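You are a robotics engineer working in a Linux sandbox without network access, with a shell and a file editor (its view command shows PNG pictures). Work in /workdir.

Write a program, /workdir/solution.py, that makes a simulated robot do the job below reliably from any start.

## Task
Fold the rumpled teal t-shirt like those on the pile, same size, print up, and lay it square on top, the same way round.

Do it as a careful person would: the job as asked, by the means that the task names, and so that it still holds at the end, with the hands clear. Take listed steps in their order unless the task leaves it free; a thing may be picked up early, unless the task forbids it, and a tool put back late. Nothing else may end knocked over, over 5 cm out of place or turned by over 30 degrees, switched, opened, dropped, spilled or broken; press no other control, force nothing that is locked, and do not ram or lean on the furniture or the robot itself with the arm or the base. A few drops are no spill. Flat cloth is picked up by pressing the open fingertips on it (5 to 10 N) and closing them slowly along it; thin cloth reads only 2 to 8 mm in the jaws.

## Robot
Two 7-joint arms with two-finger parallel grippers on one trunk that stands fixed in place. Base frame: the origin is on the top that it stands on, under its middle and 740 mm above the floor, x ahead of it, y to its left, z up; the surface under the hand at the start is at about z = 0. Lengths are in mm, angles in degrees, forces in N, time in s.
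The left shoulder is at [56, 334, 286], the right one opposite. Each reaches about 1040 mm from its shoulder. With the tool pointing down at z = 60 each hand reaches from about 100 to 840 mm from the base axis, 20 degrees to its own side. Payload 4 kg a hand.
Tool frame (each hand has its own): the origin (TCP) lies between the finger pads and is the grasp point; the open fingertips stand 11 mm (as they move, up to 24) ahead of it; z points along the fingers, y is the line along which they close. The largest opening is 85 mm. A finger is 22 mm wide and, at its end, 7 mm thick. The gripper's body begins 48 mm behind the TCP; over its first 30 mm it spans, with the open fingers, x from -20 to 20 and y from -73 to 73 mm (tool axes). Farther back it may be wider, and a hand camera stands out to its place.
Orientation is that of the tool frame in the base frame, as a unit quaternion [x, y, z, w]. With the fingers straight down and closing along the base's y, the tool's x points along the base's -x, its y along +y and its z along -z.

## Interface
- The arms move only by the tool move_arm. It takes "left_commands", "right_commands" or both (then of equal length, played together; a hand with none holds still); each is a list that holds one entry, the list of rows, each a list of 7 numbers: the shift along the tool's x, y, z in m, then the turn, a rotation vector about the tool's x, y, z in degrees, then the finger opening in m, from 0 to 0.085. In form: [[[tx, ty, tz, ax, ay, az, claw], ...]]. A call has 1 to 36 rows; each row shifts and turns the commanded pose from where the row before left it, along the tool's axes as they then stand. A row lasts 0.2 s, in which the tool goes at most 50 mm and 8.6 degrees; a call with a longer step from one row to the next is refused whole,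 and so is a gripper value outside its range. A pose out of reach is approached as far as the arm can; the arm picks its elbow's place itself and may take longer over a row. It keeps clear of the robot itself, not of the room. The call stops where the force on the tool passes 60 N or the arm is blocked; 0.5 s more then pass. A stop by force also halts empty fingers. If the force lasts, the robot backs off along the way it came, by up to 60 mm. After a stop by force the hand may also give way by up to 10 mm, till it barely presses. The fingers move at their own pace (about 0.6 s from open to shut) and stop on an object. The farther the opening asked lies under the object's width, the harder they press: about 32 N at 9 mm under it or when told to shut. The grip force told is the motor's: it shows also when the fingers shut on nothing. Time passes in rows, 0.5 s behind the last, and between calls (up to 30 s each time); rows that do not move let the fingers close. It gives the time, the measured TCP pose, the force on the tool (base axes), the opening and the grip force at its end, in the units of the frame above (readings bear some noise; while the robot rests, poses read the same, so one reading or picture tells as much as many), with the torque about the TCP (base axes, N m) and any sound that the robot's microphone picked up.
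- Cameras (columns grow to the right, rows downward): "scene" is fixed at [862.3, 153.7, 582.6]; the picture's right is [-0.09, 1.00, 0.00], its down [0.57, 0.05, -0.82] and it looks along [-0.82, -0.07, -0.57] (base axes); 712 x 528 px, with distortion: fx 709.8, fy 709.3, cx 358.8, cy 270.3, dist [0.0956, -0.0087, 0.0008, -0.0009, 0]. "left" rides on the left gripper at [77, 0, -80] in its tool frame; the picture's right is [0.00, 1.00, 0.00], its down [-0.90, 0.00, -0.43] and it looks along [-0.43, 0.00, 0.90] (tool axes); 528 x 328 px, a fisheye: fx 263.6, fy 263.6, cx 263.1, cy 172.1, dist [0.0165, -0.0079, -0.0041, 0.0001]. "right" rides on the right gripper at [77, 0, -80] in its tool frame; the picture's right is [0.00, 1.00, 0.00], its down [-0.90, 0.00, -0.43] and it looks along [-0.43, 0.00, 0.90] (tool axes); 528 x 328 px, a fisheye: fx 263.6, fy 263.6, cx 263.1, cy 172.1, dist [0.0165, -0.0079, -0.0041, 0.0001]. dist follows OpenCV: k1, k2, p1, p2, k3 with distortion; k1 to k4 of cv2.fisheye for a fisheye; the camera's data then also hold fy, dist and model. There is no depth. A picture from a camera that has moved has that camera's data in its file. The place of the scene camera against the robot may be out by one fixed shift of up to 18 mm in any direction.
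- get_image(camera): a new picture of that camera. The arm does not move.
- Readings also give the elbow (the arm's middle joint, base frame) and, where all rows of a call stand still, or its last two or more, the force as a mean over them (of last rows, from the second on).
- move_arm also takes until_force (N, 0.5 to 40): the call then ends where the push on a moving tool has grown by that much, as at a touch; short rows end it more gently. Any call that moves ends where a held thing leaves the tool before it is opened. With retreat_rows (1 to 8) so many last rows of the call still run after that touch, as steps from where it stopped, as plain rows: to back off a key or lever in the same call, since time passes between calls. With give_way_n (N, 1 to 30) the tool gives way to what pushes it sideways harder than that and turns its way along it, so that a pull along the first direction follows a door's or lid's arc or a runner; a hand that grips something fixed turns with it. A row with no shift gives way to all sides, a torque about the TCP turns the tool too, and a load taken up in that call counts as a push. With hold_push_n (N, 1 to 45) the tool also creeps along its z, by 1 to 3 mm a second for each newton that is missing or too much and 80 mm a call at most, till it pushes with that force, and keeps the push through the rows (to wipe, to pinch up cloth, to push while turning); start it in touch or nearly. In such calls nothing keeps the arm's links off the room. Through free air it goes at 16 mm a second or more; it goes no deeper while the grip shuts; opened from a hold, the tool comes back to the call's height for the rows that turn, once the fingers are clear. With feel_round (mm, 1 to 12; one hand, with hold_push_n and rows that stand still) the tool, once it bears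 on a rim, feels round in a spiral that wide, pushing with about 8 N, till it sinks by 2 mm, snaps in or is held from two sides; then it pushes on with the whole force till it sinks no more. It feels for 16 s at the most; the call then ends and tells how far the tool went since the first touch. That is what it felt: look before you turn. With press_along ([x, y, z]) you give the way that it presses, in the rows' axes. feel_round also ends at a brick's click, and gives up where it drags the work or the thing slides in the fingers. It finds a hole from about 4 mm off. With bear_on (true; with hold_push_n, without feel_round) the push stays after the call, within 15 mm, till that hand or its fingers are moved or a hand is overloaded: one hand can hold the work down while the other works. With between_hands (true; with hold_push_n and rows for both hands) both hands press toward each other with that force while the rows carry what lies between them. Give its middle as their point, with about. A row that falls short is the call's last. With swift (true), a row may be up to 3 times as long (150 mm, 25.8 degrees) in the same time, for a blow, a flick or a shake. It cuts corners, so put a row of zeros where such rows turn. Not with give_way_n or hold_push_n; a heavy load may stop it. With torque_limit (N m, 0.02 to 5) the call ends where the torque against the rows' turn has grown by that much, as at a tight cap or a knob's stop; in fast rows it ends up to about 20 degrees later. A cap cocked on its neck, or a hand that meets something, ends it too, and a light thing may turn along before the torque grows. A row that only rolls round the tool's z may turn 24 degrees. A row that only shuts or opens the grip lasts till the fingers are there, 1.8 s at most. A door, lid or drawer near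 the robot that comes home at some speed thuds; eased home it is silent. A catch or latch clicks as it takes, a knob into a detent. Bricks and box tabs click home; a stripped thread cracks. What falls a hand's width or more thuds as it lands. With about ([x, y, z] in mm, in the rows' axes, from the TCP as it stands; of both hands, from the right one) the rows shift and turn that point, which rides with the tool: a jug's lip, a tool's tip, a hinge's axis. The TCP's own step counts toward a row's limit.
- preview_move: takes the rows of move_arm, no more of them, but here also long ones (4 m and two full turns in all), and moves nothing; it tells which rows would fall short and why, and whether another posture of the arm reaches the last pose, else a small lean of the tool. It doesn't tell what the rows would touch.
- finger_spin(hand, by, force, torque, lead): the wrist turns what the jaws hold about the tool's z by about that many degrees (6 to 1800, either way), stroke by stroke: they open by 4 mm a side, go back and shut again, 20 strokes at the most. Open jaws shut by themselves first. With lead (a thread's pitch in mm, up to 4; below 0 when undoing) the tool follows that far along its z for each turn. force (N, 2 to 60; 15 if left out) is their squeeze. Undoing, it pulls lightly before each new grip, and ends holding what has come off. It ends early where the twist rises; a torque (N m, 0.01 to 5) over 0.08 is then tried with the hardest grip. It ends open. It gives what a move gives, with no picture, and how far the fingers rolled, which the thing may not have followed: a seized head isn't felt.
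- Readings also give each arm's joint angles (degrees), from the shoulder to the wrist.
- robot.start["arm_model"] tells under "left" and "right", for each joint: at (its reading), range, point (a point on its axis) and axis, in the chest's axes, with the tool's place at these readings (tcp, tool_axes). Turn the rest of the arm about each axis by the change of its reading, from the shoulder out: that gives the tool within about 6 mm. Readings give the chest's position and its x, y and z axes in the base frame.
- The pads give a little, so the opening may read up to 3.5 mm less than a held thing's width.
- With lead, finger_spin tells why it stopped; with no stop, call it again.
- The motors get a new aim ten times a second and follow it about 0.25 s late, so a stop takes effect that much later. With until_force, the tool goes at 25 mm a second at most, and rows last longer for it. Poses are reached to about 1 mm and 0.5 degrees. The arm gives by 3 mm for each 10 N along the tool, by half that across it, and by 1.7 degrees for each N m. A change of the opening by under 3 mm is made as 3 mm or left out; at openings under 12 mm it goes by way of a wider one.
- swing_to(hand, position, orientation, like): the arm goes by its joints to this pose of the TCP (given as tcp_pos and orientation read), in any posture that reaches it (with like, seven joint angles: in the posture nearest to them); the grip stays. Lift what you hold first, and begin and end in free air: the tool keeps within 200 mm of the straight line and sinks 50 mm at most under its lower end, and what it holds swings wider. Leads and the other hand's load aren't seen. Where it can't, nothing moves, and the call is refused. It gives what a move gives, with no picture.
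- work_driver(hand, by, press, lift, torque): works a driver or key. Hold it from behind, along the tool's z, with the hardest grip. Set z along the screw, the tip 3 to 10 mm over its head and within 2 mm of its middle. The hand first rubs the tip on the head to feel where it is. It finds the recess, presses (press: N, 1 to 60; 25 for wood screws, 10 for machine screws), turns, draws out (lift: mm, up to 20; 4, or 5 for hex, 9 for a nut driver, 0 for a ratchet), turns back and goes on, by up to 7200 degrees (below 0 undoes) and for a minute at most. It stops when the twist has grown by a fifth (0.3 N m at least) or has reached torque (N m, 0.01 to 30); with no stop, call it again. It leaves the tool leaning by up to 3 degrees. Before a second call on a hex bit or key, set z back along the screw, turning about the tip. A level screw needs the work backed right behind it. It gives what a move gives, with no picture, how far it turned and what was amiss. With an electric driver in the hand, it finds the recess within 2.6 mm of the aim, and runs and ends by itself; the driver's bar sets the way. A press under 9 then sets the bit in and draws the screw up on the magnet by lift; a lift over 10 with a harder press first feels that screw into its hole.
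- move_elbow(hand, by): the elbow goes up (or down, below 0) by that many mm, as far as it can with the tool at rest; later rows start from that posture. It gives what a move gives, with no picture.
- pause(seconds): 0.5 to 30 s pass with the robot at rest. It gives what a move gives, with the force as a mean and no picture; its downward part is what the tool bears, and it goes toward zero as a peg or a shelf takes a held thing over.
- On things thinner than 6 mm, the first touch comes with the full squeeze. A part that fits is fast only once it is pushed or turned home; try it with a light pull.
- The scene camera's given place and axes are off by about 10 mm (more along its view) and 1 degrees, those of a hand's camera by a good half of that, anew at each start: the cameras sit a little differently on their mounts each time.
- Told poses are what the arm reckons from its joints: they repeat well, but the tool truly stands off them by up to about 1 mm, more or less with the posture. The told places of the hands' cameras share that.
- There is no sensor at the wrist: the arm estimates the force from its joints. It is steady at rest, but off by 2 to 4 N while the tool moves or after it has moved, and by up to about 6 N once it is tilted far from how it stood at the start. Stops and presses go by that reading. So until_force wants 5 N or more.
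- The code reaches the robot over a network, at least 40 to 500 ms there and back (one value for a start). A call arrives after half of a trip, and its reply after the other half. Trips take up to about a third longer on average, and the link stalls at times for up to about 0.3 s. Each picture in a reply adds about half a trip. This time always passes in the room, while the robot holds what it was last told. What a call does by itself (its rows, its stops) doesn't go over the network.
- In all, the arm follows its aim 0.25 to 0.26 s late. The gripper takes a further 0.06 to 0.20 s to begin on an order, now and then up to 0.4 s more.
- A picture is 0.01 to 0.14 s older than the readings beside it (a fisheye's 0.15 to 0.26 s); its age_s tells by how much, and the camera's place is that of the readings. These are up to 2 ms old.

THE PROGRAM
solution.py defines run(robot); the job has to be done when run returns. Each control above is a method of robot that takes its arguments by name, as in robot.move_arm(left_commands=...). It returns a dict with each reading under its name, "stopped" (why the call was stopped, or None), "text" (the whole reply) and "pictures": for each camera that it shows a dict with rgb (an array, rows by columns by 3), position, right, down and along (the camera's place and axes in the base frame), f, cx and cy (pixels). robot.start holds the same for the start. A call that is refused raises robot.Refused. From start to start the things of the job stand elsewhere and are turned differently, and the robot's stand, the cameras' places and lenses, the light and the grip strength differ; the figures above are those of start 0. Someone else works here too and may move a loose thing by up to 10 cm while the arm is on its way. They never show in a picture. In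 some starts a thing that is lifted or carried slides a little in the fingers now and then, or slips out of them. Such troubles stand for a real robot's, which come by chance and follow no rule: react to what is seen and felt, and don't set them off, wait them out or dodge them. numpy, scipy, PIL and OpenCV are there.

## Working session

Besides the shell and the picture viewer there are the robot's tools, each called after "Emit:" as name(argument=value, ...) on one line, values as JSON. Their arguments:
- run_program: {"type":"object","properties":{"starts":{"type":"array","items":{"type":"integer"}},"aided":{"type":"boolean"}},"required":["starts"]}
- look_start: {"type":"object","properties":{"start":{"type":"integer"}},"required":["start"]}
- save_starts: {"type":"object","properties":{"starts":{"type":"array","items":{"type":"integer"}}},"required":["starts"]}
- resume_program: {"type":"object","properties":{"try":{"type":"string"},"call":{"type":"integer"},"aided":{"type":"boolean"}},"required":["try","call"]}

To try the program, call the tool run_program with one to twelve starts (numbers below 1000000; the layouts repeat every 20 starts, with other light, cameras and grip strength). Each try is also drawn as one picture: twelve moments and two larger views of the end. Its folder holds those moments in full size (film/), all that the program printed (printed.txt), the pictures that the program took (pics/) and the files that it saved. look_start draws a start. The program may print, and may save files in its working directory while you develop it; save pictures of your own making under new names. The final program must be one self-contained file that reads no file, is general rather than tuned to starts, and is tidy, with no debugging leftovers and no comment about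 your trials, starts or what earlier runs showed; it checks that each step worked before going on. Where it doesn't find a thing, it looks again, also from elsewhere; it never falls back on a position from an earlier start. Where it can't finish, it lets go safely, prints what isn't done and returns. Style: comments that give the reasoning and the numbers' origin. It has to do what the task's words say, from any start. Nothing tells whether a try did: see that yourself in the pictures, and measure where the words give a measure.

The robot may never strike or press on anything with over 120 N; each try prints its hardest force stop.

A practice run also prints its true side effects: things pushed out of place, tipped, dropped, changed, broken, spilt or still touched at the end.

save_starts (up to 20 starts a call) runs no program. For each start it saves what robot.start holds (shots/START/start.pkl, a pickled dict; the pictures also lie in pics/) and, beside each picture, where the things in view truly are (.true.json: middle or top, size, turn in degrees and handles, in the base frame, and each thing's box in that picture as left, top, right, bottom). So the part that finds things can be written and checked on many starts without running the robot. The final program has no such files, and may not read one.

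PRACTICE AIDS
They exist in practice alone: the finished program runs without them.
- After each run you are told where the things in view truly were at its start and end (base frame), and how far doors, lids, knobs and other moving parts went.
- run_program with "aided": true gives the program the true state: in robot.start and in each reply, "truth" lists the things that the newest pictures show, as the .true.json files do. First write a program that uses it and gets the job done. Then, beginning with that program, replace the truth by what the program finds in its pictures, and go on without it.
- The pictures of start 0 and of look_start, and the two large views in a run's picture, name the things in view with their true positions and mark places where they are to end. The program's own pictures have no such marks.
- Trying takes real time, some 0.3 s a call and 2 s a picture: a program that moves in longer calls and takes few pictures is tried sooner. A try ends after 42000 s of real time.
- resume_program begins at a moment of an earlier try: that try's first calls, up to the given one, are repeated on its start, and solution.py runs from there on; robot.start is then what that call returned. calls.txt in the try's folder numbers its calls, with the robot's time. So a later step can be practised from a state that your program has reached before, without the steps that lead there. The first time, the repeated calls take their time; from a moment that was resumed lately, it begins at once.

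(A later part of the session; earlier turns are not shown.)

```bash
cd /workdir; cat src/a_head.py src/b_body.py
```

```text
"""Fold a rumpled t-shirt like those on the pile and lay it on top of them."""
import itertools
from dataclasses import dataclass, replace

import cv2
import numpy as np
from scipy import ndimage, optimize, spatial
from scipy.spatial.transform import Rotation

HANDS = ("left", "right")
SIDE = {"left": 1, "right": -1}
OTHER = {"left": "right", "right": "left"}
UP = np.array([0.0, 0.0, 1.0])


class Trouble(Exception):
    """A step did not come off."""


class Missed(Trouble):
    """A step did not begin: the cloth lies much as it did."""


class Lost(Trouble):
    """The shirt is not to be seen on the table."""


def norm(v):
    return np.sqrt((np.asarray(v) ** 2).sum(-1))


def dot(a, b):
    return (a * b).sum(-1)


def unit(v):
    return v / np.maximum(norm(v), 1e-9)[..., None]


def toward(degrees):
    return np.stack([np.cos(np.radians(degrees)), np.sin(np.radians(degrees))], -1)


def bearing(v):
    return np.degrees(np.arctan2(v[..., 1], v[..., 0]))


def wrap(degrees, period=360.0):
    return (degrees + period / 2) % period - period / 2


def left_of(v):
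    return np.stack([-v[..., 1], v[..., 0]], -1)


def at(xy, z):
    xy = np.asarray(xy, float)[..., :2]
    return np.concatenate([xy, np.broadcast_to(z, xy.shape[:-1])[..., None]], -1)


def excess(v):
    return np.maximum(v, 0.0)


@dataclass
class Place:
    """A frame on the table: 'along' runs toward the heading, 'across' to the left of that."""
    origin: np.ndarray
    heading: float

    def world(self, points):
        points, way = np.asarray(points, float), toward(self.heading)
        return self.origin + points[..., :1] * way + points[..., 1:2] * left_of(way)

    def local(self, xy):
        offset, way = np.asarray(xy, float)[..., :2] - self.origin, toward(self.heading)
        return np.stack([dot(offset, way), dot(offset, left_of(way))], -1)


@dataclass
class Box(Place):
    """A folded shirt or a pile of them, about its middle, heading from the fold to the collar."""
    length: float
    width: float
    top: float

    def corners(self, margin=0.0):
        return self.world(np.array([(1, 1), (-1, 1), (-1, -1), (1, -1)]) * (self.length / 2 + margin, self.width / 2 + margin))

    def distance(self, xy):
        over = np.abs(self.local(xy)) - (self.length / 2, self.width / 2)
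        return norm(excess(over)) + np.minimum(over.max(-1), 0)


# ---------------------------------------------------------------- the robot's body

# From the arm model: where the arms stand, then shoulder height, upper arm, forearm, and wrist to TCP.
FOOT = {"left": np.array([60.0, 330.0]), "right": np.array([60.0, -330.0])}
SHOULDER_Z, UPPER_ARM, FOREARM, HAND = 286.0, 421.0, 314.0, 310.0
# Shut fingertips stand this far ahead of the TCP; they are 22 mm wide.
FINGERTIP, FINGER_HALF_WIDTH = 24.3, 11.0
# Balls (x, y, z in tool axes, radius) round fingers, knuckles, body, plug, camera, wrist module and wrist.
HULL = np.array([(0, 22, -8, 20), (0, -22, -8, 20), (0, 35, -60, 26), (0, -35, -60, 26), (0, 0, -110, 46),
                 (-42, 0, -122, 20), (77, 0, -85, 26), (50, 0, -165, 46), (0, 0, -175, 50), (0, 0, -240, 52), (0, 0, -310, 62)], float)
# Three more balls lie along the forearm, up to the elbow, and two along the upper arm.
RADII = np.concatenate([HULL[:, 3], [60, 62, 70, 65, 62]])
# The arms' columns and the mast between them: (place, radius, height, the berth that the robot keeps from it).
POSTS = [(FOOT["left"], 52.0, 340.0, 30.0), (FOOT["right"], 52.0, 340.0, 30.0), (np.zeros(2), 52.0, 130.0, 6.0), (np.zeros(2), 32.0, 2000.0, 10.0)]


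def tool_axes(heading, lean):
    """The tool's axes, as columns. heading: the side on which its camera rides; lean: the level
    direction in which the fingers point, as long as their angle from the plumb line. Takes arrays."""
    angle = np.radians(norm(lean))
    z = at(np.radians(lean) * np.sinc(angle / np.pi)[..., None], -np.cos(angle))
    level = at(toward(heading), 0.0)
    x = level - (dot(level, z) / (1 - z[..., 2]))[..., None] * (z - UP)
    return np.stack([x, np.cross(z, x), z], -1)


@dataclass
class Pose:
    p: np.ndarray
    heading: float
    lean: np.ndarray
    gap: float

    def axes(self):
        return tool_axes(self.heading, self.lean)

    def posture(self, hand):
        return Posture(hand, self.p, self.heading, self.axes())

    def blend(self, other, s):
        return Pose(self.p + (other.p - self.p) * s, self.heading + (other.heading - self.heading) * s,
                    self.lean + (other.lean - self.lean) * s, self.gap + (other.gap - self.gap) * s)

    def moved(self, shift, gap=None):
        return replace(self, p=self.p + shift, gap=self.gap if gap is None else gap)

    def opened(self, gap, toward_moving):
        """These shut jaws opened so that one fingertip stays in its place, and the other goes off in about that direction."""
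        axes = self.axes()
        line = at(unit(axes[:2, 1]) * np.sign(axes[:2, 1] @ toward_moving[:2]), 0.0)
        return self.moved(line * gap / 2 + axes[:, 2] * setback(gap), gap)


# An idle hand waits high up on its own side, or ahead of its column.
PARKED, AHEAD = ({h: Pose(at(FOOT[h] + 340 * toward(angle * SIDE[h]), 380.0), angle * SIDE[h], np.zeros(2), 85.0) for h in HANDS}
                 for angle in (80.0, 10.0))


def setback(gap):
    """By how much the fingertips draw back as the jaws open: they swing on links of 57 mm."""
    return 56.9 - np.sqrt(57.15 ** 2 - (gap / 2 - 5.4) ** 2)


def tcp_for(tip, axes):
    """The TCP at which the shut fingertips are over the point tip, with their lower corner at its height."""
    return tip - FINGERTIP * axes[..., 2] + UP * FINGER_HALF_WIDTH * np.abs(axes[..., 2, :1])


class Posture:
    """How an arm stands, elbow up, with its tool in the given pose. Takes arrays."""

    def __init__(self, hand, p, heading, axes):
        self.hand = hand
        shoulder, fingers = at(FOOT[hand], SHOULDER_Z), axes[..., 2]
        wrist = p - HAND * fingers
        span = wrist - shoulder
        self.stretch, self.radius, azimuth = norm(span), norm(span[..., :2]), bearing(span)
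        crook = np.arccos(np.clip((self.stretch ** 2 - UPPER_ARM ** 2 - FOREARM ** 2) / (2 * UPPER_ARM * FOREARM), -1, 1))
        tilt = np.arctan2(self.radius, span[..., 2]) - np.arctan2(FOREARM * np.sin(crook), UPPER_ARM + FOREARM * np.cos(crook))
        outward, sideways = toward(azimuth), at(toward(azimuth + 90), 0.0)
        elbow = shoulder + UPPER_ARM * at(outward * np.sin(tilt)[..., None], np.cos(tilt))
        forearm = unit(wrist - elbow)
        hinge = unit(np.cross(forearm, fingers))
        self.bend = np.degrees(np.arccos(np.clip(dot(forearm, fingers), -1, 1)))
        self.twist = np.degrees(np.arctan2(dot(fingers, sideways), dot(fingers, np.cross(sideways, forearm))))
        roll = np.degrees(np.arctan2(dot(axes[..., 0], hinge), dot(axes[..., 0], np.cross(fingers, hinge))))
        # The heading counts whole turns, so that a way on which the last joint would wind up shows as such.
        self.roll = heading - azimuth + wrap(roll - heading + azimuth)
        self.plane = azimuth, np.degrees(tilt), np.degrees(crook)
        links = [wrist + (elbow - wrist) * s for s in (1 / 3, 2 / 3, 1)] + [shoulder + (elbow - shoulder) * s for s in (2 / 3, 1 / 3)]
        self.balls = np.concatenate([p[..., None, :] + HULL[:, :3] @ np.swapaxes(axes, -1, -2), np.stack(links, -2)], -2)

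    def joints(self):
        (azimuth, tilt, crook), side = self.plane, SIDE[self.hand]
        return [float(q) for q in (-side * azimuth, tilt, 0, crook, side * self.twist, self.bend, -side * wrap(self.roll))]

    def faults(self, table):
        """By how many mm or degrees the pose breaks each of its limits. The elbow's range allows a stretch of
        244 to 735 mm, the wrist bends 117 degrees and rolls 175; a straight wrist, or one over the shoulder,
        makes other joints whirl. The margins allow for the elbow's wandering off the top."""
        balls, hull = self.balls, len(HULL)
        overlaps = [RADII[2:] + 8 - balls[..., 2:, 2], RADII + 12 - table.over_pile(balls), RADII + 25 - table.over_fixtures(balls)]
        for place, radius, height, berth in POSTS:
            part = slice(hull) if place is FOOT[self.hand] else slice(None)
            gap = np.hypot(norm(balls[..., part, :2] - place), excess(balls[..., part, 2] - height + radius))
            overlaps.append(RADII[part] + radius + berth - gap)
        limits = [262 - self.stretch, self.stretch - 718, 150 - self.radius, 18 - self.bend, 2 * (self.bend - 108),
                  np.abs(self.roll) - 152, np.abs(self.twist) - 70, norm(excess(np.concatenate(overlaps, -1)))]
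        return excess(np.stack(limits, -1))

    def clash(self, other):
        """By how many mm the two arms come too near each other."""
        apart = np.sqrt(excess(dot(self.balls, self.balls)[..., :, None] + dot(other.balls, other.balls)[..., None, :]
                               - 2 * self.balls @ np.swapaxes(other.balls, -1, -2)))
        return np.sqrt((excess(RADII[:, None] + RADII + 12 - apart) ** 2).sum((-1, -2)))


class Arms:
    """Sends poses to the arms and keeps track of what each was last told."""

    def __init__(self, robot):
        self.robot, self.now, self.aim = robot, robot.start, {}
        for h in HANDS:
            self.sync(h, min(85.0, self.width(h)))

    def width(self, h):
        return self.now[h + "_gripper_width"]

    def sync(self, h, gap):
        axes = Rotation.from_quat(self.now[h + "_orientation"]).as_matrix()
        lean = unit(axes[:2, 2]) * np.degrees(np.arccos(np.clip(-axes[2, 2], -1, 1)))
        upright = Rotation.from_rotvec([-lean[1], lean[0], 0], degrees=True).as_matrix() @ axes
        near = self.aim[h].heading if h in self.aim else 0.0
        self.aim[h] = Pose(np.array(self.now[h + "_tcp_pos"], float), near + wrap(bearing(upright[:, 0]) - near), lean, gap)

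    def chains(self, ways, pace=47.0, turn=8.0):
        """The ways (hand: poses) cut into steps that fit a row, both hands in time."""
        chains = {h: [self.aim[h]] for h in ways}
        for keys in zip(*ways.values()):
            legs = [(chains[h], chains[h][-1], key) for h, key in zip(ways, keys)]
            count = int(np.ceil(max(max(norm(b.p - a.p) / pace, (abs(b.heading - a.heading) + norm(b.lean - a.lean)) / turn, 0.5)
                                    for _, a, b in legs)))
            for chain, a, b in legs:
                chain += [a.blend(b, (i + 1) / count) for i in range(count)]
        return chains

    @staticmethod
    def rows(chains, first=0):
        def row(a, b):
            back = a.axes().T
            spin = Rotation.from_matrix(back @ b.axes()).as_rotvec(degrees=True)
            return [float(v) for v in (*(back @ (b.p - a.p) / 1000), *spin, np.clip(b.gap, 0, 85) / 1000)]
        return {h + "_commands": [[row(a, b) for a, b in zip(chain[first:first + 36], chain[first + 1:])]]
                for h, chain in chains.items()}

    def can_play(self, ways):
        reply = self.robot.preview_move(**self.rows(self.chains(ways, pace=1000.0, turn=60.0)))
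        return "every row is in reach" in reply["text"]

    def play(self, ways, pace=47.0, pressing=False):
        """Go through the poses. False if the move was cut short."""
        chains = self.chains(ways, pace)
        count = len(next(iter(chains.values()))) - 1
        for first in range(0, count, 36):
            self.now = self.robot.move_arm(**self.rows(chains, first))
            short = bool(self.now["stopped"]) or "out of reach" in self.now["text"]
            for h, chain in chains.items():
                self.aim[h] = chain[min(first + 36, count)]
                # A hand that presses stands off its aim, and the next rows count from the aim.
                if short or not pressing:
                    self.sync(h, self.aim[h].gap)
            if short:
                return False
        return True

    def touch_down(self, hands, depth):
        """Sink by so much at most, till a hand presses lightly."""
        self.now = self.robot.move_arm(**self.rows(self.chains({h: [self.aim[h].moved(-UP * depth)] for h in hands}, pace=1.5)), until_force=5.0)
        for h in hands:
            self.sync(h, self.aim[h].gap)

    def swing_one(self, h, pose):
        """Go to the pose by the joints, and with the elbow up. False if no way is found."""
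        try:
            self.now = self.robot.swing_to(hand=h, position=pose.p.tolist(), like=pose.posture(h).joints(),
                                           orientation=Rotation.from_matrix(pose.axes()).as_quat().tolist())
        except self.robot.Refused:
            return False
        self.aim[h] = replace(pose, gap=self.aim[h].gap)
        self.sync(h, self.aim[h].gap)
        if self.now["stopped"] or norm(self.aim[h].p - pose.p) > 15:
            raise Trouble(f"the {h} arm was stopped on its way")
        return True

    def swing(self, poses):
        """Take both hands to these poses, one after the other. False if no way is found."""
        # The hand whose goal is farther from the other arm goes first, and so makes way.
        order = sorted(HANDS, key=lambda h: -norm(poses[h].posture(h).balls[:, None] - self.aim[OTHER[h]].posture(OTHER[h]).balls).min())
        for hands in (order, order[::-1]):
            if all(self.swing_one(h, poses[h]) for h in hands):
                return True
        # A swing keeps near the straight line and wide of the other arm. So go round by the front, stop short, and close in by rows.
        short = {h: poses[h].moved(at(70 * unit(poses[h].p - poses[OTHER[h]].p), 40.0)) for h in HANDS}
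        for hands in (order, order[::-1]):
            for h in hands:
                self.swing_one(h, AHEAD[h])
            if all(self.swing_one(h, short[h]) for h in hands):
                return self.play({h: [replace(poses[h], gap=self.aim[h].gap)] for h in HANDS})
        return False
```

```bash
cd /workdir; cat src/c_views.py src/d_plan.py
```

```text
# ---------------------------------------------------------------- pictures

class Grid:
    """A map of the table top: columns run along x, rows along y."""

    def __init__(self, low, high, step):
        self.low, self.step = np.array(low, float), step
        xs, ys = (np.arange(a, b, step) for a, b in zip(low, high))
        self.xy = np.stack(np.meshgrid(xs, ys), -1)
        self.shape = self.xy.shape[:2]

    @classmethod
    def round(cls, middle, reach, step):
        return cls(middle - reach, middle + reach, step)

    def place(self, cells):
        return self.low + np.asarray(cells, float) * self.step

    def cell(self, xy):
        return (np.asarray(xy, float) - self.low) / self.step

    def read(self, image, xy):
        c = self.cell(xy)
        return ndimage.map_coordinates(image, [c[..., 1].ravel(), c[..., 0].ravel()], order=1,
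                                       mode="nearest").reshape(c.shape[:-1])

    def paint(self, polygon):
        mask = np.zeros(self.shape, np.uint8)
        cv2.fillPoly(mask, [np.round(self.cell(polygon) * 16).astype(np.int32)], 1, shift=4)
        return mask > 0

    def depth(self, mask):
        """Distance to the mask's border in mm, below zero outside it."""
        inner, outer = (cv2.distanceTransform(m.astype(np.uint8), cv2.DIST_L2, cv2.DIST_MASK_PRECISE)
                        for m in (mask, ~mask))
        return np.where(mask, inner - 0.5, 0.5 - outer) * self.step


class View:
    """A picture from a hand's fisheye. mount: that camera's true shift (mm) and turn
    (degrees) against its told place, in its own axes."""

    def __init__(self, hand, picture, mount):
        self.hand, self.picture, self.mount = hand, picture, mount
        # Exposure differs from picture to picture, so the table's hue is taken from each.
        rgb = picture["rgb"].astype(np.float32)
        hues = greenness(rgb)[(greenness(rgb) < -0.08) & (rgb[..., 0] > 80) & (rgb[..., 2] < 0.55 * rgb[..., 0])]
        self.wood_hue = np.median(hues) if len(hues) else -0.2

    def is_wood(self, rgb):
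        return (greenness(rgb) < 0.6 * self.wood_hue) & (rgb[..., 0] > 60) & (rgb[..., 2] < 0.55 * rgb[..., 0])

    def frame(self, mount=None):
        mount = self.mount if mount is None else mount
        axes = np.column_stack([self.picture[k] for k in ("right", "down", "along")])
        return self.picture["position"] + axes @ mount[:3], axes @ Rotation.from_rotvec(mount[3:], degrees=True).as_matrix()

    def pixels(self, points):
        origin, axes = self.frame()
        pic, local = self.picture, (points - origin) @ axes
        radius = np.hypot(local[..., 0], local[..., 1]) + 1e-9
        angle = np.arctan2(radius, local[..., 2])
        scale = angle * np.polyval([*pic["dist"][::-1], 1], angle ** 2) / radius
        u, v = pic["cx"] + pic["f"] * scale * local[..., 0], pic["cy"] + pic["fy"] * scale * local[..., 1]
        height, width = pic["rgb"].shape[:2]
        # Past 1.05 rad the lens's rim darkens the picture.
        return u, v, (angle < 1.05) & (u > 1) & (u < width - 2) & (v > 1) & (v < height - 2)

    def flatten(self, grid, z=0.0):
        """The picture as it lies on the level z, and which cells it shows."""
        u, v, shown = self.pixels(np.dstack([grid.xy, np.full(grid.shape, z)]))
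        rgb = cv2.remap(self.picture["rgb"].astype(np.float32), u.astype(np.float32), v.astype(np.float32), cv2.INTER_LINEAR)
        return rgb, shown

    def rays(self, points):
        """Directions to base-frame points, in the camera's axes."""
        origin, axes = self.frame()
        return (points - origin) @ axes

    def land(self, rays, z=0.0, mount=None):
        origin, axes = self.frame(mount)
        way = rays @ axes.T
        return origin[:2] + way[..., :2] * ((z - origin[2]) / way[..., 2:])


def greenness(rgb):
    """About +0.2 on the teal cloth, -0.25 on the wood and 0 on all that is grey, in any light."""
    return (rgb[..., 1] - rgb[..., 0]) / (rgb.sum(-1) + 30)


def is_cloth(rgb):
    return (greenness(rgb) > 0.05) & (rgb[..., 2] > 1.05 * rgb[..., 0]) & (rgb[..., 1] > 25)


def disc(radius):
    return cv2.getStructuringElement(cv2.MORPH_ELLIPSE, (2 * radius + 1, 2 * radius + 1))


def grow(mask, cells):
    """The mask grown by so many cells, or shrunk if that is below zero."""
    change = cv2.dilate if cells > 0 else cv2.erode
    return change(mask.astype(np.uint8), disc(abs(int(cells)))) > 0


def patches(mask):
    """The mask's connected parts, largest first."""
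    count, labels, stats, _ = cv2.connectedComponentsWithStats(mask.astype(np.uint8), connectivity=4)
    return [labels == k for k in sorted(range(1, count), key=lambda k: -stats[k, cv2.CC_STAT_AREA])[:12]]


def grain_matches(views, grid):
    """Pairs of spots of wood grain that two views share: (view, view, place, place, weight)."""
    half, slack = 14, 10
    grains, clear = [], []
    for view in views:
        rgb, shown = view.flatten(grid)
        light = np.log(rgb[..., 1] + 10)
        grains.append(cv2.GaussianBlur(light, (0, 0), 1.0) - cv2.GaussianBlur(light, (0, 0), 5))
        near = np.linalg.norm(grid.xy - view.frame()[0][:2], axis=-1) < view.frame()[0][2]
        whole = grow(grow(view.is_wood(rgb), 1), -1) & shown & near
        clear.append(cv2.erode(whole.astype(np.uint8), np.ones((2 * half + 13,) * 2), borderValue=0) > 0)
    edge = half + slack
    for a, b in itertools.combinations(range(len(views)), 2):
        spots = np.argwhere((clear[a] & clear[b])[edge:-edge:20, edge:-edge:20]) * 20 + edge
        for r, c in spots[::1 + len(spots) // 60]:
            score = cv2.matchTemplate(grains[b][r - edge:r + edge + 1, c - edge:c + edge + 1],
                                      grains[a][r - half:r + half + 1, c - half:c + half + 1], cv2.TM_CCOEFF_NORMED)
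            _, best, _, (i, j) = cv2.minMaxLoc(score)
            if best < 0.7 or not (0 < i < 2 * slack and 0 < j < 2 * slack):
                continue
            # Along the grain the peak is flat, so its curvature weighs each direction.
            s = score[j - 1:j + 2, i - 1:i + 2].astype(float)
            cross = (s[2, 2] + s[0, 0] - s[0, 2] - s[2, 0]) / 4
            curve = -np.array([[s[1, 0] - 2 * s[1, 1] + s[1, 2], cross], [cross, s[0, 1] - 2 * s[1, 1] + s[2, 1]]])
            if np.linalg.eigvalsh(curve)[0] > 0.004:
                shift = np.linalg.solve(curve, [(s[1, 2] - s[1, 0]) / 2, (s[2, 1] - s[0, 1]) / 2]) + (i - slack, j - slack)
                yield a, b, grid.place((c, r)), grid.place(np.add((c, r), shift)), np.linalg.cholesky(curve / 0.1).T


def calibrate(views, mounts, grid):
    """Find how the hand cameras truly sit, so that all views agree on the wood's grain."""
    found = list(grain_matches(views, grid))
    if len(found) < 30:
        return None
    first, second, here, there, weight = (np.array(part) for part in zip(*found))
    sights = [(k, which, pick, views[k].rays(np.column_stack([spots[pick], np.zeros(pick.sum())])))
              for which, (index, spots) in enumerate(((first, here), (second, there)))
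              for k in range(len(views)) for pick in [index == k] if pick.any()]
    # The mounts are said to be off by some 6 mm and 0.6 degrees.
    spread = np.tile([4, 4, 4, 0.4, 0.4, 0.4], 2)

    def misfit(x):
        landed = np.zeros((2, len(found), 2))
        for k, which, pick, rays in sights:
            landed[which, pick] = views[k].land(rays, mount=x.reshape(2, 6)[HANDS.index(views[k].hand)])
        return np.concatenate([np.einsum("nij,nj->ni", weight, landed[0] - landed[1]).ravel(), x / spread])

    best = optimize.least_squares(misfit, np.concatenate([mounts[h] for h in HANDS]), loss="soft_l1", x_scale=spread)
    for h, mount in zip(HANDS, best.x.reshape(2, 6)):
        mounts[h][:] = mount
    return float(np.median(np.abs(best.fun)))


# ---------------------------------------------------------------- planning a move

# The hands come from this far above the cloth and leave to as far above it: a swing may sink by 50 mm.
HOVER = 160.0
# A tool's lean and twist are chosen at this many points: over the pinch, at it, on the way, at the release, over it.
KNOTS = 7


@dataclass
class Grip:
    """What one pair of fingertips is to do with the cloth."""
    way: np.ndarray      # their path, from the pinch to the release
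    out: np.ndarray      # at each point of it, the bearing in which the held edge faces
    slack: float = 10.0  # by how many degrees the jaws may sit askew on that edge
    rest: int = 0        # the point at which hanging cloth is given time to stop swinging, if any
    gap: float = 32.0    # how far the jaws open; with 0 the fingertips only press on the cloth
    wipe: float = 24.0   # how far they stroke on after the release
    cant: float = 0.0    # degrees by which the outer fingertip stands lower than the inner one at the pinch

    def onward(self):
        return at(unit((self.way[-1] - self.way[-2])[:2]), 0.0)

    def stations(self):
        """All that the middle of the jaws passes: over the pinch, open at it, the way, the end of the wipe, over that."""
        opened = self.way[0] + at(toward(self.out[0]), 0.0) * self.gap / 2
        wiped = self.way[-1] + self.onward() * (self.gap / 2 + self.wipe)
        return np.vstack([opened + UP * HOVER, opened, self.way, wiped, wiped + UP * HOVER])


class Plan:
    """How the hands lean and twist along their ways so that they keep all limits and are otherwise as
    upright and as square to the cloth as may be. turns: quarter turns from each edge's bearing to the camera."""

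    def __init__(self, grips, turns, table):
        self.grips, self.turns, self.table = grips, turns, table
        count = len(next(iter(grips.values())).way)
        places = np.concatenate([[0, 1], np.linspace(1, KNOTS - 2, count), [KNOTS - 2, KNOTS - 1]])
        self.spread = excess(1 - np.abs(places[:, None] - np.arange(KNOTS)))
        size = len(grips) * KNOTS * 3
        probes = np.vstack([np.zeros(size), 0.05 * np.eye(size)])

        def slopes(x):
            r = self.misfits(x + probes)[0]
            return (r[1:] - r[0]).T / 0.05

        fit = optimize.least_squares(lambda x: self.misfits(x[None])[0][0], np.zeros(size), slopes,
                                     x_scale=10.0, ftol=0.004, max_nfev=45)
        self.cost, self.fault = fit.cost, float(self.misfits(fit.x[None])[1].max())
        # The shut jaws' poses at all stations, and at those of the way alone.
        self.poses = {h: [Pose(*pose, 0.0) for pose in zip(p[0], heading[0], lean[0])]
                      for h, _, _, p, heading, lean, _ in self.tools(fit.x[None])}
        self.ways = {h: poses[2:-2] for h, poses in self.poses.items()}

    def tools(self, x):
        for h, knots in zip(self.grips, np.moveaxis(x.reshape(len(x), -1, KNOTS, 3), 1, 0)):
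            grip, values = self.grips[h], self.spread @ knots
            heading = np.pad(grip.out, 2, "edge") + 90 * self.turns[h] + values[..., 0]
            lean = values[..., 1:] - self.spread[:, :2].sum(1)[:, None] * toward(grip.out[0]) * grip.cant
            axes = tool_axes(heading, lean)
            yield h, grip, knots, tcp_for(grip.stations(), axes), heading, lean, axes

    def misfits(self, x):
        wishes, faults, postures = [], [], []
        for h, grip, knots, p, heading, lean, axes in self.tools(x):
            postures.append(Posture(h, p, heading, axes))
            faults.append(postures[-1].faults(self.table).reshape(len(x), -1))
            # Both fingertips must reach the cloth at the pinch; a lean about the line between them does no harm up to 30 degrees.
            line = axes[:, 1, :, 1]
            cant = np.degrees(line[:, 2]) * np.sign(line[:, :2] @ toward(grip.out[0])) + grip.cant
            cant, nod = cant if grip.gap else cant / 7, np.degrees(axes[:, 1, 2, 0])
            faults.append(excess(np.stack([3 * (np.abs(cant) - 4), 2 * (np.abs(nod) - 30), np.abs(knots[:, 1, 0]) - 2.5 * grip.slack,
                                           norm(knots[:, -2, 1:]) - 55], -1)))
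            wishes += [knots[..., 0] / [60, grip.slack, 45, 45, 45, 2 * grip.slack, 60], cant[:, None] / 3,
                       (knots[..., 1:] / np.array([50, 20, 50, 50, 50, 22, 50])[:, None]).reshape(len(x), -1),
                       np.diff(knots, axis=1).reshape(len(x), -1) / 30]
        if len(postures) == 1:
            postures.append(PARKED[OTHER[h]].posture(OTHER[h]))
        faults.append(postures[0].clash(postures[1]))
        faults = np.concatenate(faults, -1)
        return np.concatenate([faults / 2, *wishes], -1), faults


def awkwardness(hand, xy):
    """A quick guess at how hard it is for a hand to work at table height there, in mm."""
    own, mast, other = (norm(xy - place) for place in (FOOT[hand], np.zeros(2), FOOT[OTHER[hand]]))
    behind = excess(60 - xy[..., 0]) * np.where(SIDE[hand] * xy[..., 1] < 330, 1, 0.2)
    return excess(290 - own) + excess(own - 700) + 2 * excess(150 - mast) + 2 * excess(170 - other) + 2 * behind


def pair_awkwardness(a, b):
    """The same for the left hand at a and the right hand at b: the arms should not cross."""
    crossed = excess(wrap(np.abs(wrap(bearing(a - b) - 90))) - 100) * 5
    return awkwardness("left", a) + awkwardness("right", b) + crossed


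def plan_moves(choices, table, tolerance=4.0):
    """The sound plans for the choices, each a grip for one hand or both, best first.
    A fault of up to tolerance, in mm or degrees, is left to the margins of the limits."""
    plans = []
    for grips in choices:
        ways = {h: grip.way[:, :2] for h, grip in grips.items()}
        low = np.all([grip.way[:, 2] < 150 for grip in grips.values()], 0)
        guess = pair_awkwardness(ways["left"], ways["right"]) if len(grips) == 2 else awkwardness(*next(iter(ways.items())))
        if guess[low].max() > 400 or any(h in ways and norm(ways[h][0] - spot) < 20 for h, spot in table.shunned):
            continue
        options = []
        for h, grip in grips.items():
            roll = grip.out - bearing(ways[h] - FOOT[h])
            options.append([k for k in range(-9, 10, 2) if abs(roll[0] + 90 * k) < 160 + 2.5 * grip.slack
                            and np.abs(roll + 90 * k).max() < 230])
        plans += [Plan(grips, dict(zip(grips, turns)), table) for turns in itertools.product(*options)]
    return sorted((plan for plan in plans if plan.fault < tolerance), key=lambda plan: plan.cost)


def either_hand(grips):
    return [dict(zip(hands, grips)) for hands in itertools.permutations(HANDS, len(grips))]
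```

```bash
cd /workdir; cat src/e_shirt.py src/e_sight.py
```

```text
# ---------------------------------------------------------------- the shirt's outline

# Half the outline of the shirt lying flat, in mm along it from the hem and across from its middle:
# hem corner, armpit, the cuff's two corners, shoulder, the collar's side, back of the neck.
HALF_OUTLINE = np.array([(0, 0), (0, 155), (246, 157), (238, 197), (311, 250), (380, 135), (422, 53), (413, 0)], float)
OUTLINE = np.vstack([HALF_OUTLINE[:-1] * (1, -1), HALF_OUTLINE[:0:-1]])
HEM_CORNER, SLEEVE_TIP, LENGTH = HALF_OUTLINE[1], HALF_OUTLINE[4], 422.0
# The inner finger is set down this far inside an edge: enough for a firm hold, little enough to lie flat again.
INSET = 24.0
SIDE_INSETS = np.array([(-4, -INSET), (15, -INSET)])


def trace(polygon, step):
    """Evenly spaced points round a counter-clockwise polygon, and the outward direction at each."""
    loop = np.vstack([polygon, polygon[:1]])
    run = np.concatenate([[0], np.cumsum(norm(np.diff(loop, axis=0)))])

    def sample(shift):
        return np.stack([np.interp(np.arange(0, run[-1], step) + shift, run, c, period=run[-1]) for c in loop.T], -1)
    return sample(0), -left_of(unit(sample(10) - sample(-10)))


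class Cloth:
    """The shirt as it is seen lying on the table."""

    def __init__(self, sight, mask):
        self.sight, self.grid, self.mask = sight, sight.grid, mask
        self.points, self.ink = self.grid.xy[mask], self.grid.xy[mask & sight.ink]
        self.middle, self.area = self.points.mean(0), len(self.points) * self.grid.step ** 2
        border = max(cv2.findContours(mask.astype(np.uint8), cv2.RETR_EXTERNAL, cv2.CHAIN_APPROX_NONE)[0], key=len)
        border = self.grid.place(border[:, 0])
        border = ndimage.gaussian_filter1d(border[::-1], 1.5, axis=0, mode="wrap")
        self.edge, self.normal = trace(border, 3.0)
        # The border runs through the outermost cells' middles.
        self.edge += self.normal * self.grid.step / 2
        self.tree = spatial.cKDTree(np.column_stack([self.edge, 22 * self.normal]))

    def ends(self):
        """The two points of the outline that lie farthest apart."""
        apart = norm(self.edge[:, None] - self.edge)
        return self.edge[list(np.unravel_index(np.argmax(apart), apart.shape))]

    def outermost(self, way, near=None, within=60.0):
        """The outline's point that lies farthest in that direction, of those near a place."""
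        edge = self.edge if near is None else self.edge[norm(self.edge - near) < max(within, norm(self.edge - near).min() + 10)]
        return edge[np.argmax(edge @ way)]

    def within(self, spot):
        """The nearest place where a finger is wholly on the cloth."""
        inner = self.grid.xy[grow(self.mask, -round(FINGER_HALF_WIDTH / self.grid.step))]
        return inner[np.argmin(norm(inner - spot))] if len(inner) else spot

    def run(self, spot, way):
        """How far the cloth goes on from that spot in that direction."""
        steps = np.arange(0.0, 600, 2)
        return steps[np.argmin(self.grid.read(self.mask * 1.0, spot + steps[:, None] * way) > 0.5)]

    def bite(self, corner, misses):
        """Where to pinch that corner, farther in after pinches that came up empty, and the bearing in which it points."""
        inward = unit(self.points[norm(self.points - corner) < 45].mean(0) - corner)
        return self.within(corner + inward * (INSET + 8 * min(misses, 2))), float(bearing(-inward))

    def fit(self, outline):
        """Where a shape lies of which at least a part shows in the outline. Best first."""
        points, normals = trace(outline, 10.0)
        centre, grid, guesses = points.mean(0), Grid.round(self.middle, 300, 10.0), []
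        for heading in range(0, 360, 4):
            # Each pair of points that face the same way votes for a place.
            turn = Place(np.zeros(2), heading)
            i, j = np.nonzero(turn.world(normals) @ self.normal[::2].T > 0.97)
            votes = np.histogram2d(*grid.cell(self.edge[::2][j] - turn.world(points - centre)[i]).T, np.arange(61) - 0.5)[0]
            votes = ndimage.gaussian_filter(votes, 1.0)
            for cell in np.argwhere((votes == ndimage.maximum_filter(votes, 7)) & (votes > 0.7 * votes.max())):
                guesses.append((votes[tuple(cell)], Place(grid.place(cell) - turn.world(centre), heading)))
        chosen = []
        for _, guess in sorted(guesses, key=lambda guess: -guess[0]):
            if len(chosen) < 24 and not any(abs(wrap(guess.heading - c.heading)) < 9 and norm(guess.world(centre) - c.world(centre)) < 30
                                            for c in chosen):
                chosen.append(guess)
        return sorted((Fit(self, outline, guess) for guess in chosen), key=lambda fit: -fit.score)


class Fit:
    """A shape laid over the cloth's outline, starting from a guess, and how well it agrees."""

    def __init__(self, cloth, outline, place):
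        self.cloth = cloth
        points, normals = trace(outline, 6.0)
        for reach in (25, 20, 16, 13, 12, 12):
            here, facing = place.world(points), Place(np.zeros(2), place.heading).world(normals)
            apart, nearest = cloth.tree.query(np.column_stack([here, 22 * facing]))
            agrees = np.exp(-(apart / reach) ** 2)
            pivot = here.mean(0)
            slopes = np.column_stack([facing, dot(left_of(here - pivot), facing) / 200])
            weighted = slopes.T * agrees
            step = np.linalg.solve(weighted @ slopes + 0.5 * np.eye(3), weighted @ dot(cloth.edge[nearest] - here, facing))
            turn = np.degrees(step[2] / 200)
            place = Place(Place(pivot + step[:2], turn).world(place.origin - pivot), place.heading + turn)
        self.place = place
        inside = cloth.grid.paint(place.world(outline))
        cell = cloth.grid.step ** 2
        self.stray = (cloth.mask & ~grow(inside, round(10 / cloth.grid.step))).sum() * cell
        self.missing = (~cloth.mask & grow(inside, -round(10 / cloth.grid.step))).sum() * cell
        # The length of outline that agrees; cloth outside the shape counts against it.
        self.score = 6.0 * agrees.sum() - self.stray / 40

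    def corner(self, spot, facing, within=60.0):
        """The cloth's outermost point near that spot of the shape and in that direction, both in the shape's frame."""
        return self.place.local(self.cloth.outermost(Place(np.zeros(2), self.place.heading).world(facing), self.place.world(spot), within))

    def side_corners(self, side):
        return np.array([self.corner(SLEEVE_TIP * (1, side), (0.15, side), 90.0), self.corner(HEM_CORNER * (1, side), (-1, side))])

    def side_misfits(self, side):
        """How far the sleeve's tip and the hem's corner on that side are from where they belong."""
        return norm(self.side_corners(side) - np.array([SLEEVE_TIP, HEM_CORNER]) * (1, side))

    def side_picks(self, side):
        """Where to pinch those two."""
        return np.array([self.cloth.within(pick) for pick in self.place.world(self.side_corners(side) + SIDE_INSETS * (1, side))])

    def end(self, across, way):
        """How far along the cloth ends on that line, toward the collar (way 1) or the hem (-1)."""
        local = self.place.local(self.cloth.edge)
        return local[np.argmax(way * local[:, 0] - 10 * excess(np.abs(local[:, 1] - across) - 5)), 0]

    def ridges(self):
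        """How much of the flat shirt's body is lighter or darker than its surroundings by over 4 percent, as slopes
        are; the middle of the worst ridge; and the direction across that."""
        grid, bands = self.cloth.grid, []

        def blur(image, mm):
            return cv2.GaussianBlur(image * 1.0, (0, 0), mm / grid.step)

        for view in self.cloth.sight.views:
            rgb, shown = view.flatten(grid, 4.0)
            part = grow(is_cloth(rgb) & shown, -5) & self.cloth.mask
            fine, wide = (blur(np.log(rgb[..., 1] + 1) * part, mm) / (blur(part, mm) + 1e-6) for mm in (7, 30))
            bands.append(np.ma.array(fine - wide, mask=~part))
        band = np.ma.median(np.ma.stack(bands), 0).filled(0)
        # The sleeves' seams are dark too, and are left out.
        body = grid.paint(self.place.world([(15, -135), (230, -135), (260, -105), (385, -95), (385, 95), (260, 105), (230, 135), (15, 135)]))
        down, right = (slope * (body & grow(self.cloth.mask, -7)) for slope in np.gradient(band))
        # Squared as complex numbers, the slopes on a ridge's two flanks add up.
        grain = blur(right ** 2 - down ** 2, 30) + 2j * blur(right * down, 30)
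        worst = np.unravel_index(np.argmax(np.abs(grain)), grid.shape)
        return (np.abs(band) > 0.04)[body].sum() * grid.step ** 2, grid.xy[worst], np.degrees(np.angle(grain[worst])) / 2


# ---------------------------------------------------------------- what lies on the table

class Sight:
    """What several views agree on at the level z. A thing that stands higher covers different
    ground in each of them, so a cell is bare if any view shows wood there. hidden: a box to see past."""

    def __init__(self, views, grid, z, hidden=None):
        self.views, self.grid = views, grid
        self.wood, self.seen, teal = (np.zeros(grid.shape, bool) for _ in range(3))
        self.inks = []
        near = round(6 / grid.step)
        for view in views:
            rgb, shown = view.flatten(grid, z)
            if hidden is not None:
                block = np.vstack([at(hidden.corners(14), level) for level in (0.0, hidden.top + 4)])
                shadow = view.land(view.rays(block), z)
                shown &= ~grid.paint(shadow[spatial.ConvexHull(shadow).vertices])
            green, cloth = greenness(rgb), grow(grow(is_cloth(rgb) & shown, -1), 1)
            # The blurred border is cut half way between the two colours.
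            bare = shown & (green < -0.03) & grow(grow(view.is_wood(rgb), -1), near + 1)
            whole = ndimage.binary_fill_holes(grow(grow(cloth, 2 * near), -2 * near)) & ~bare
            ink = np.zeros(grid.shape, bool)
            if cloth.any():
                ink = grow(whole, -near) & (green < 0.5 * np.median(green[cloth])) & (rgb[..., 0] > 1.3 * np.median(rgb[cloth, 0]))
            self.wood |= bare
            self.seen |= bare | grow(whole, 1)
            teal |= whole
            self.inks.append(ink)
        self.cloth = ndimage.binary_fill_holes(grow(teal, 1) & ~self.wood)
        self.ink = np.any(self.inks, 0) & self.cloth

    def pieces(self, least):
        """The pieces of cloth that cover at least so many square mm, largest first."""
        return [piece for piece in patches(grow(grow(self.cloth, -1), 1)) if piece.sum() * self.grid.step ** 2 > least]


def box_round(points, top=0.0):
    middle, (a, b), angle = cv2.minAreaRect(points.astype(np.float32))
    return Box(np.array(middle), angle + 90 * (b > a), max(a, b), min(a, b), top)


def print_level(views, middle):
    """The height at which the views agree on the print round that place, and how well they do (0 to 1)."""
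    grid = Grid.round(middle, 170, 2.5)

    def agreement(z):
        inks = [ndimage.gaussian_filter(ink.astype(float), 1.0).ravel() for ink in Sight(views, grid, z).inks if ink.sum() > 150]
        if len(inks) < 2:
            return 0.0
        inks = unit(np.array(inks))
        return float((inks @ inks.T)[np.triu_indices(len(inks), 1)].mean())

    rough = max(np.arange(0.0, 150, 10), key=agreement)
    return max((agreement(z), z) for z in rough + np.arange(-8, 9, 2))[::-1]


def folded_shirt(views, middle, top=None):
    """How well the views agree on a print near that place, and the folded shirt that bears it; None if what is there isn't one."""
    top, agreement = print_level(views, middle) if top is None else (top, 1.0)
    # Its rounded edges reach out farthest some 10 mm below the top.
    sight = Sight(views, Grid.round(middle, 280, 1.5), top - 10)
    for piece in sorted(sight.pieces(15000), key=lambda piece: norm(sight.grid.xy[piece].mean(0) - middle))[:1]:
        points, ink = sight.grid.xy[piece], sight.grid.xy[piece & sight.ink]
        box = box_round(points, top)
        if len(ink) < 200 or len(points) * sight.grid.step ** 2 < 0.82 * box.length * box.width or box.distance(middle) > 20:
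            break
        # The print begins below the collar and runs on to the fold, so it lies off the middle, away from the collar.
        offset = box.local(ink.mean(0))
        if abs(offset[1]) > abs(offset[0]):
            box = replace(box, heading=box.heading + 90, length=box.width, width=box.length)
        return agreement, replace(box, heading=wrap(box.heading + 180 * (box.local(ink.mean(0))[0] > 0)))
    return agreement, None


class Table:
    """The table's top, and how much free room there is round each spot of it."""

    def __init__(self, views):
        self.grid = grid = Grid((-900, -1200), (1200, 1200), 4.0)
        sight = Sight(views, grid, 0.0)
        wood = patches(grow(grow(sight.wood, -2), 2))
        if not wood:
            raise Trouble("no table in sight")
        # The views show the top's rim too, which makes it look some 8 mm larger on every side.
        self.from_edge = -box_round(grid.xy[grow(wood[0], -1)]).distance(grid.xy) - 8
        self.pieces = [grid.xy[piece] for piece in sight.pieces(4000) if (self.from_edge[piece] > 0).mean() > 0.5]
        # Where no view shows wood or cloth, something stands.
        free = np.any([view.is_wood(rgb) & shown for view in views for rgb, shown in [view.flatten(grid)]], 0) | grow(sight.cloth, 5)
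        posts = np.min([norm(grid.xy - place) - radius for place, radius, *_ in POSTS], 0)
        fixtures = grow(grow(~free & (self.from_edge > 16) & (posts > 25), -1), 3)
        self.from_fixtures = ndimage.gaussian_filter(grid.depth(~fixtures).clip(-50, 400), 1.5)
        # Cloth and fingers give the fixtures a wide berth, as a light sign is soon knocked over.
        self.from_things = self.from_standing = np.minimum(self.from_fixtures - 30, posts)
        # Hanging cloth must not get between the columns or behind them.
        robot = [(-900, -385), (115, -385), (115, -260), (55, -100), (55, 100), (115, 260), (115, 385), (-900, 385)]
        self.from_robot = np.minimum(grid.depth(~grid.paint(robot)), self.from_fixtures)
        # shunned: the hands and spots at which a hand has failed to take hold.
        self.pile, self.shunned = None, []

    def mark(self, pile):
        # The lower shirts stick out from under the top one by a finger's width.
        self.pile, self.from_things = pile, np.minimum(self.from_standing, pile.distance(self.grid.xy) - 12)

    def over_pile(self, points):
        return np.hypot(excess(self.pile.distance(points)), excess(points[..., 2] - self.pile.top))

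    def over_fixtures(self, points):
        # What stands on a shop's table is taken to be 10 cm tall.
        return np.hypot(excess(self.grid.read(self.from_fixtures, points[..., :2])), excess(points[..., 2] - 100))

    def cells(self, xy):
        cells = np.clip(np.rint(self.grid.cell(xy)).astype(int), 0, np.array(self.grid.shape[::-1]) - 1)
        return cells[..., 1], cells[..., 0]

    def room(self, xy, overhang=0.0):
        """How far xy is from the nearest thing in the way, or from the table's edge moved out by overhang."""
        cells = self.cells(xy)
        return np.minimum(self.from_things[cells], self.from_edge[cells] + overhang)


def viewpoints(target, table, height, turn=0.0, apart=170.0):
    """Poses in which both cameras look down at the target, one from each side, with the fingers out of its way."""
    offsets = np.stack(np.meshgrid(*[np.arange(-600, 601, 30.0)] * 2), -1).reshape(-1, 2)
    poses, first = {}, None
    for h in sorted(HANDS, key=lambda h: norm(target - FOOT[h])):
        heading = np.full(len(offsets), bearing(target - FOOT[h]) + SIDE[h] * turn)
        # The middle of the view that the fingers leave free is 15 degrees off the tool's axis, toward them.
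        lean = toward(heading) * (15 + np.degrees(np.arctan2(-dot(offsets, toward(heading)), height)))[:, None]
        axes = tool_axes(heading, lean)
        p = at(target + offsets, height) - axes @ np.array([77.0, 0.0, -80.0])
        posture = Posture(h, p, heading, axes)
        fault = posture.faults(table).sum(-1) + (0 if first is None else posture.clash(first))
        k = np.argmin(norm(offsets - (0, SIDE[h] * apart)) + 30 * fault)
        poses[h] = Pose(p[k], heading[k], lean[k], 85.0)
        first = poses[h].posture(h)
    return poses
```

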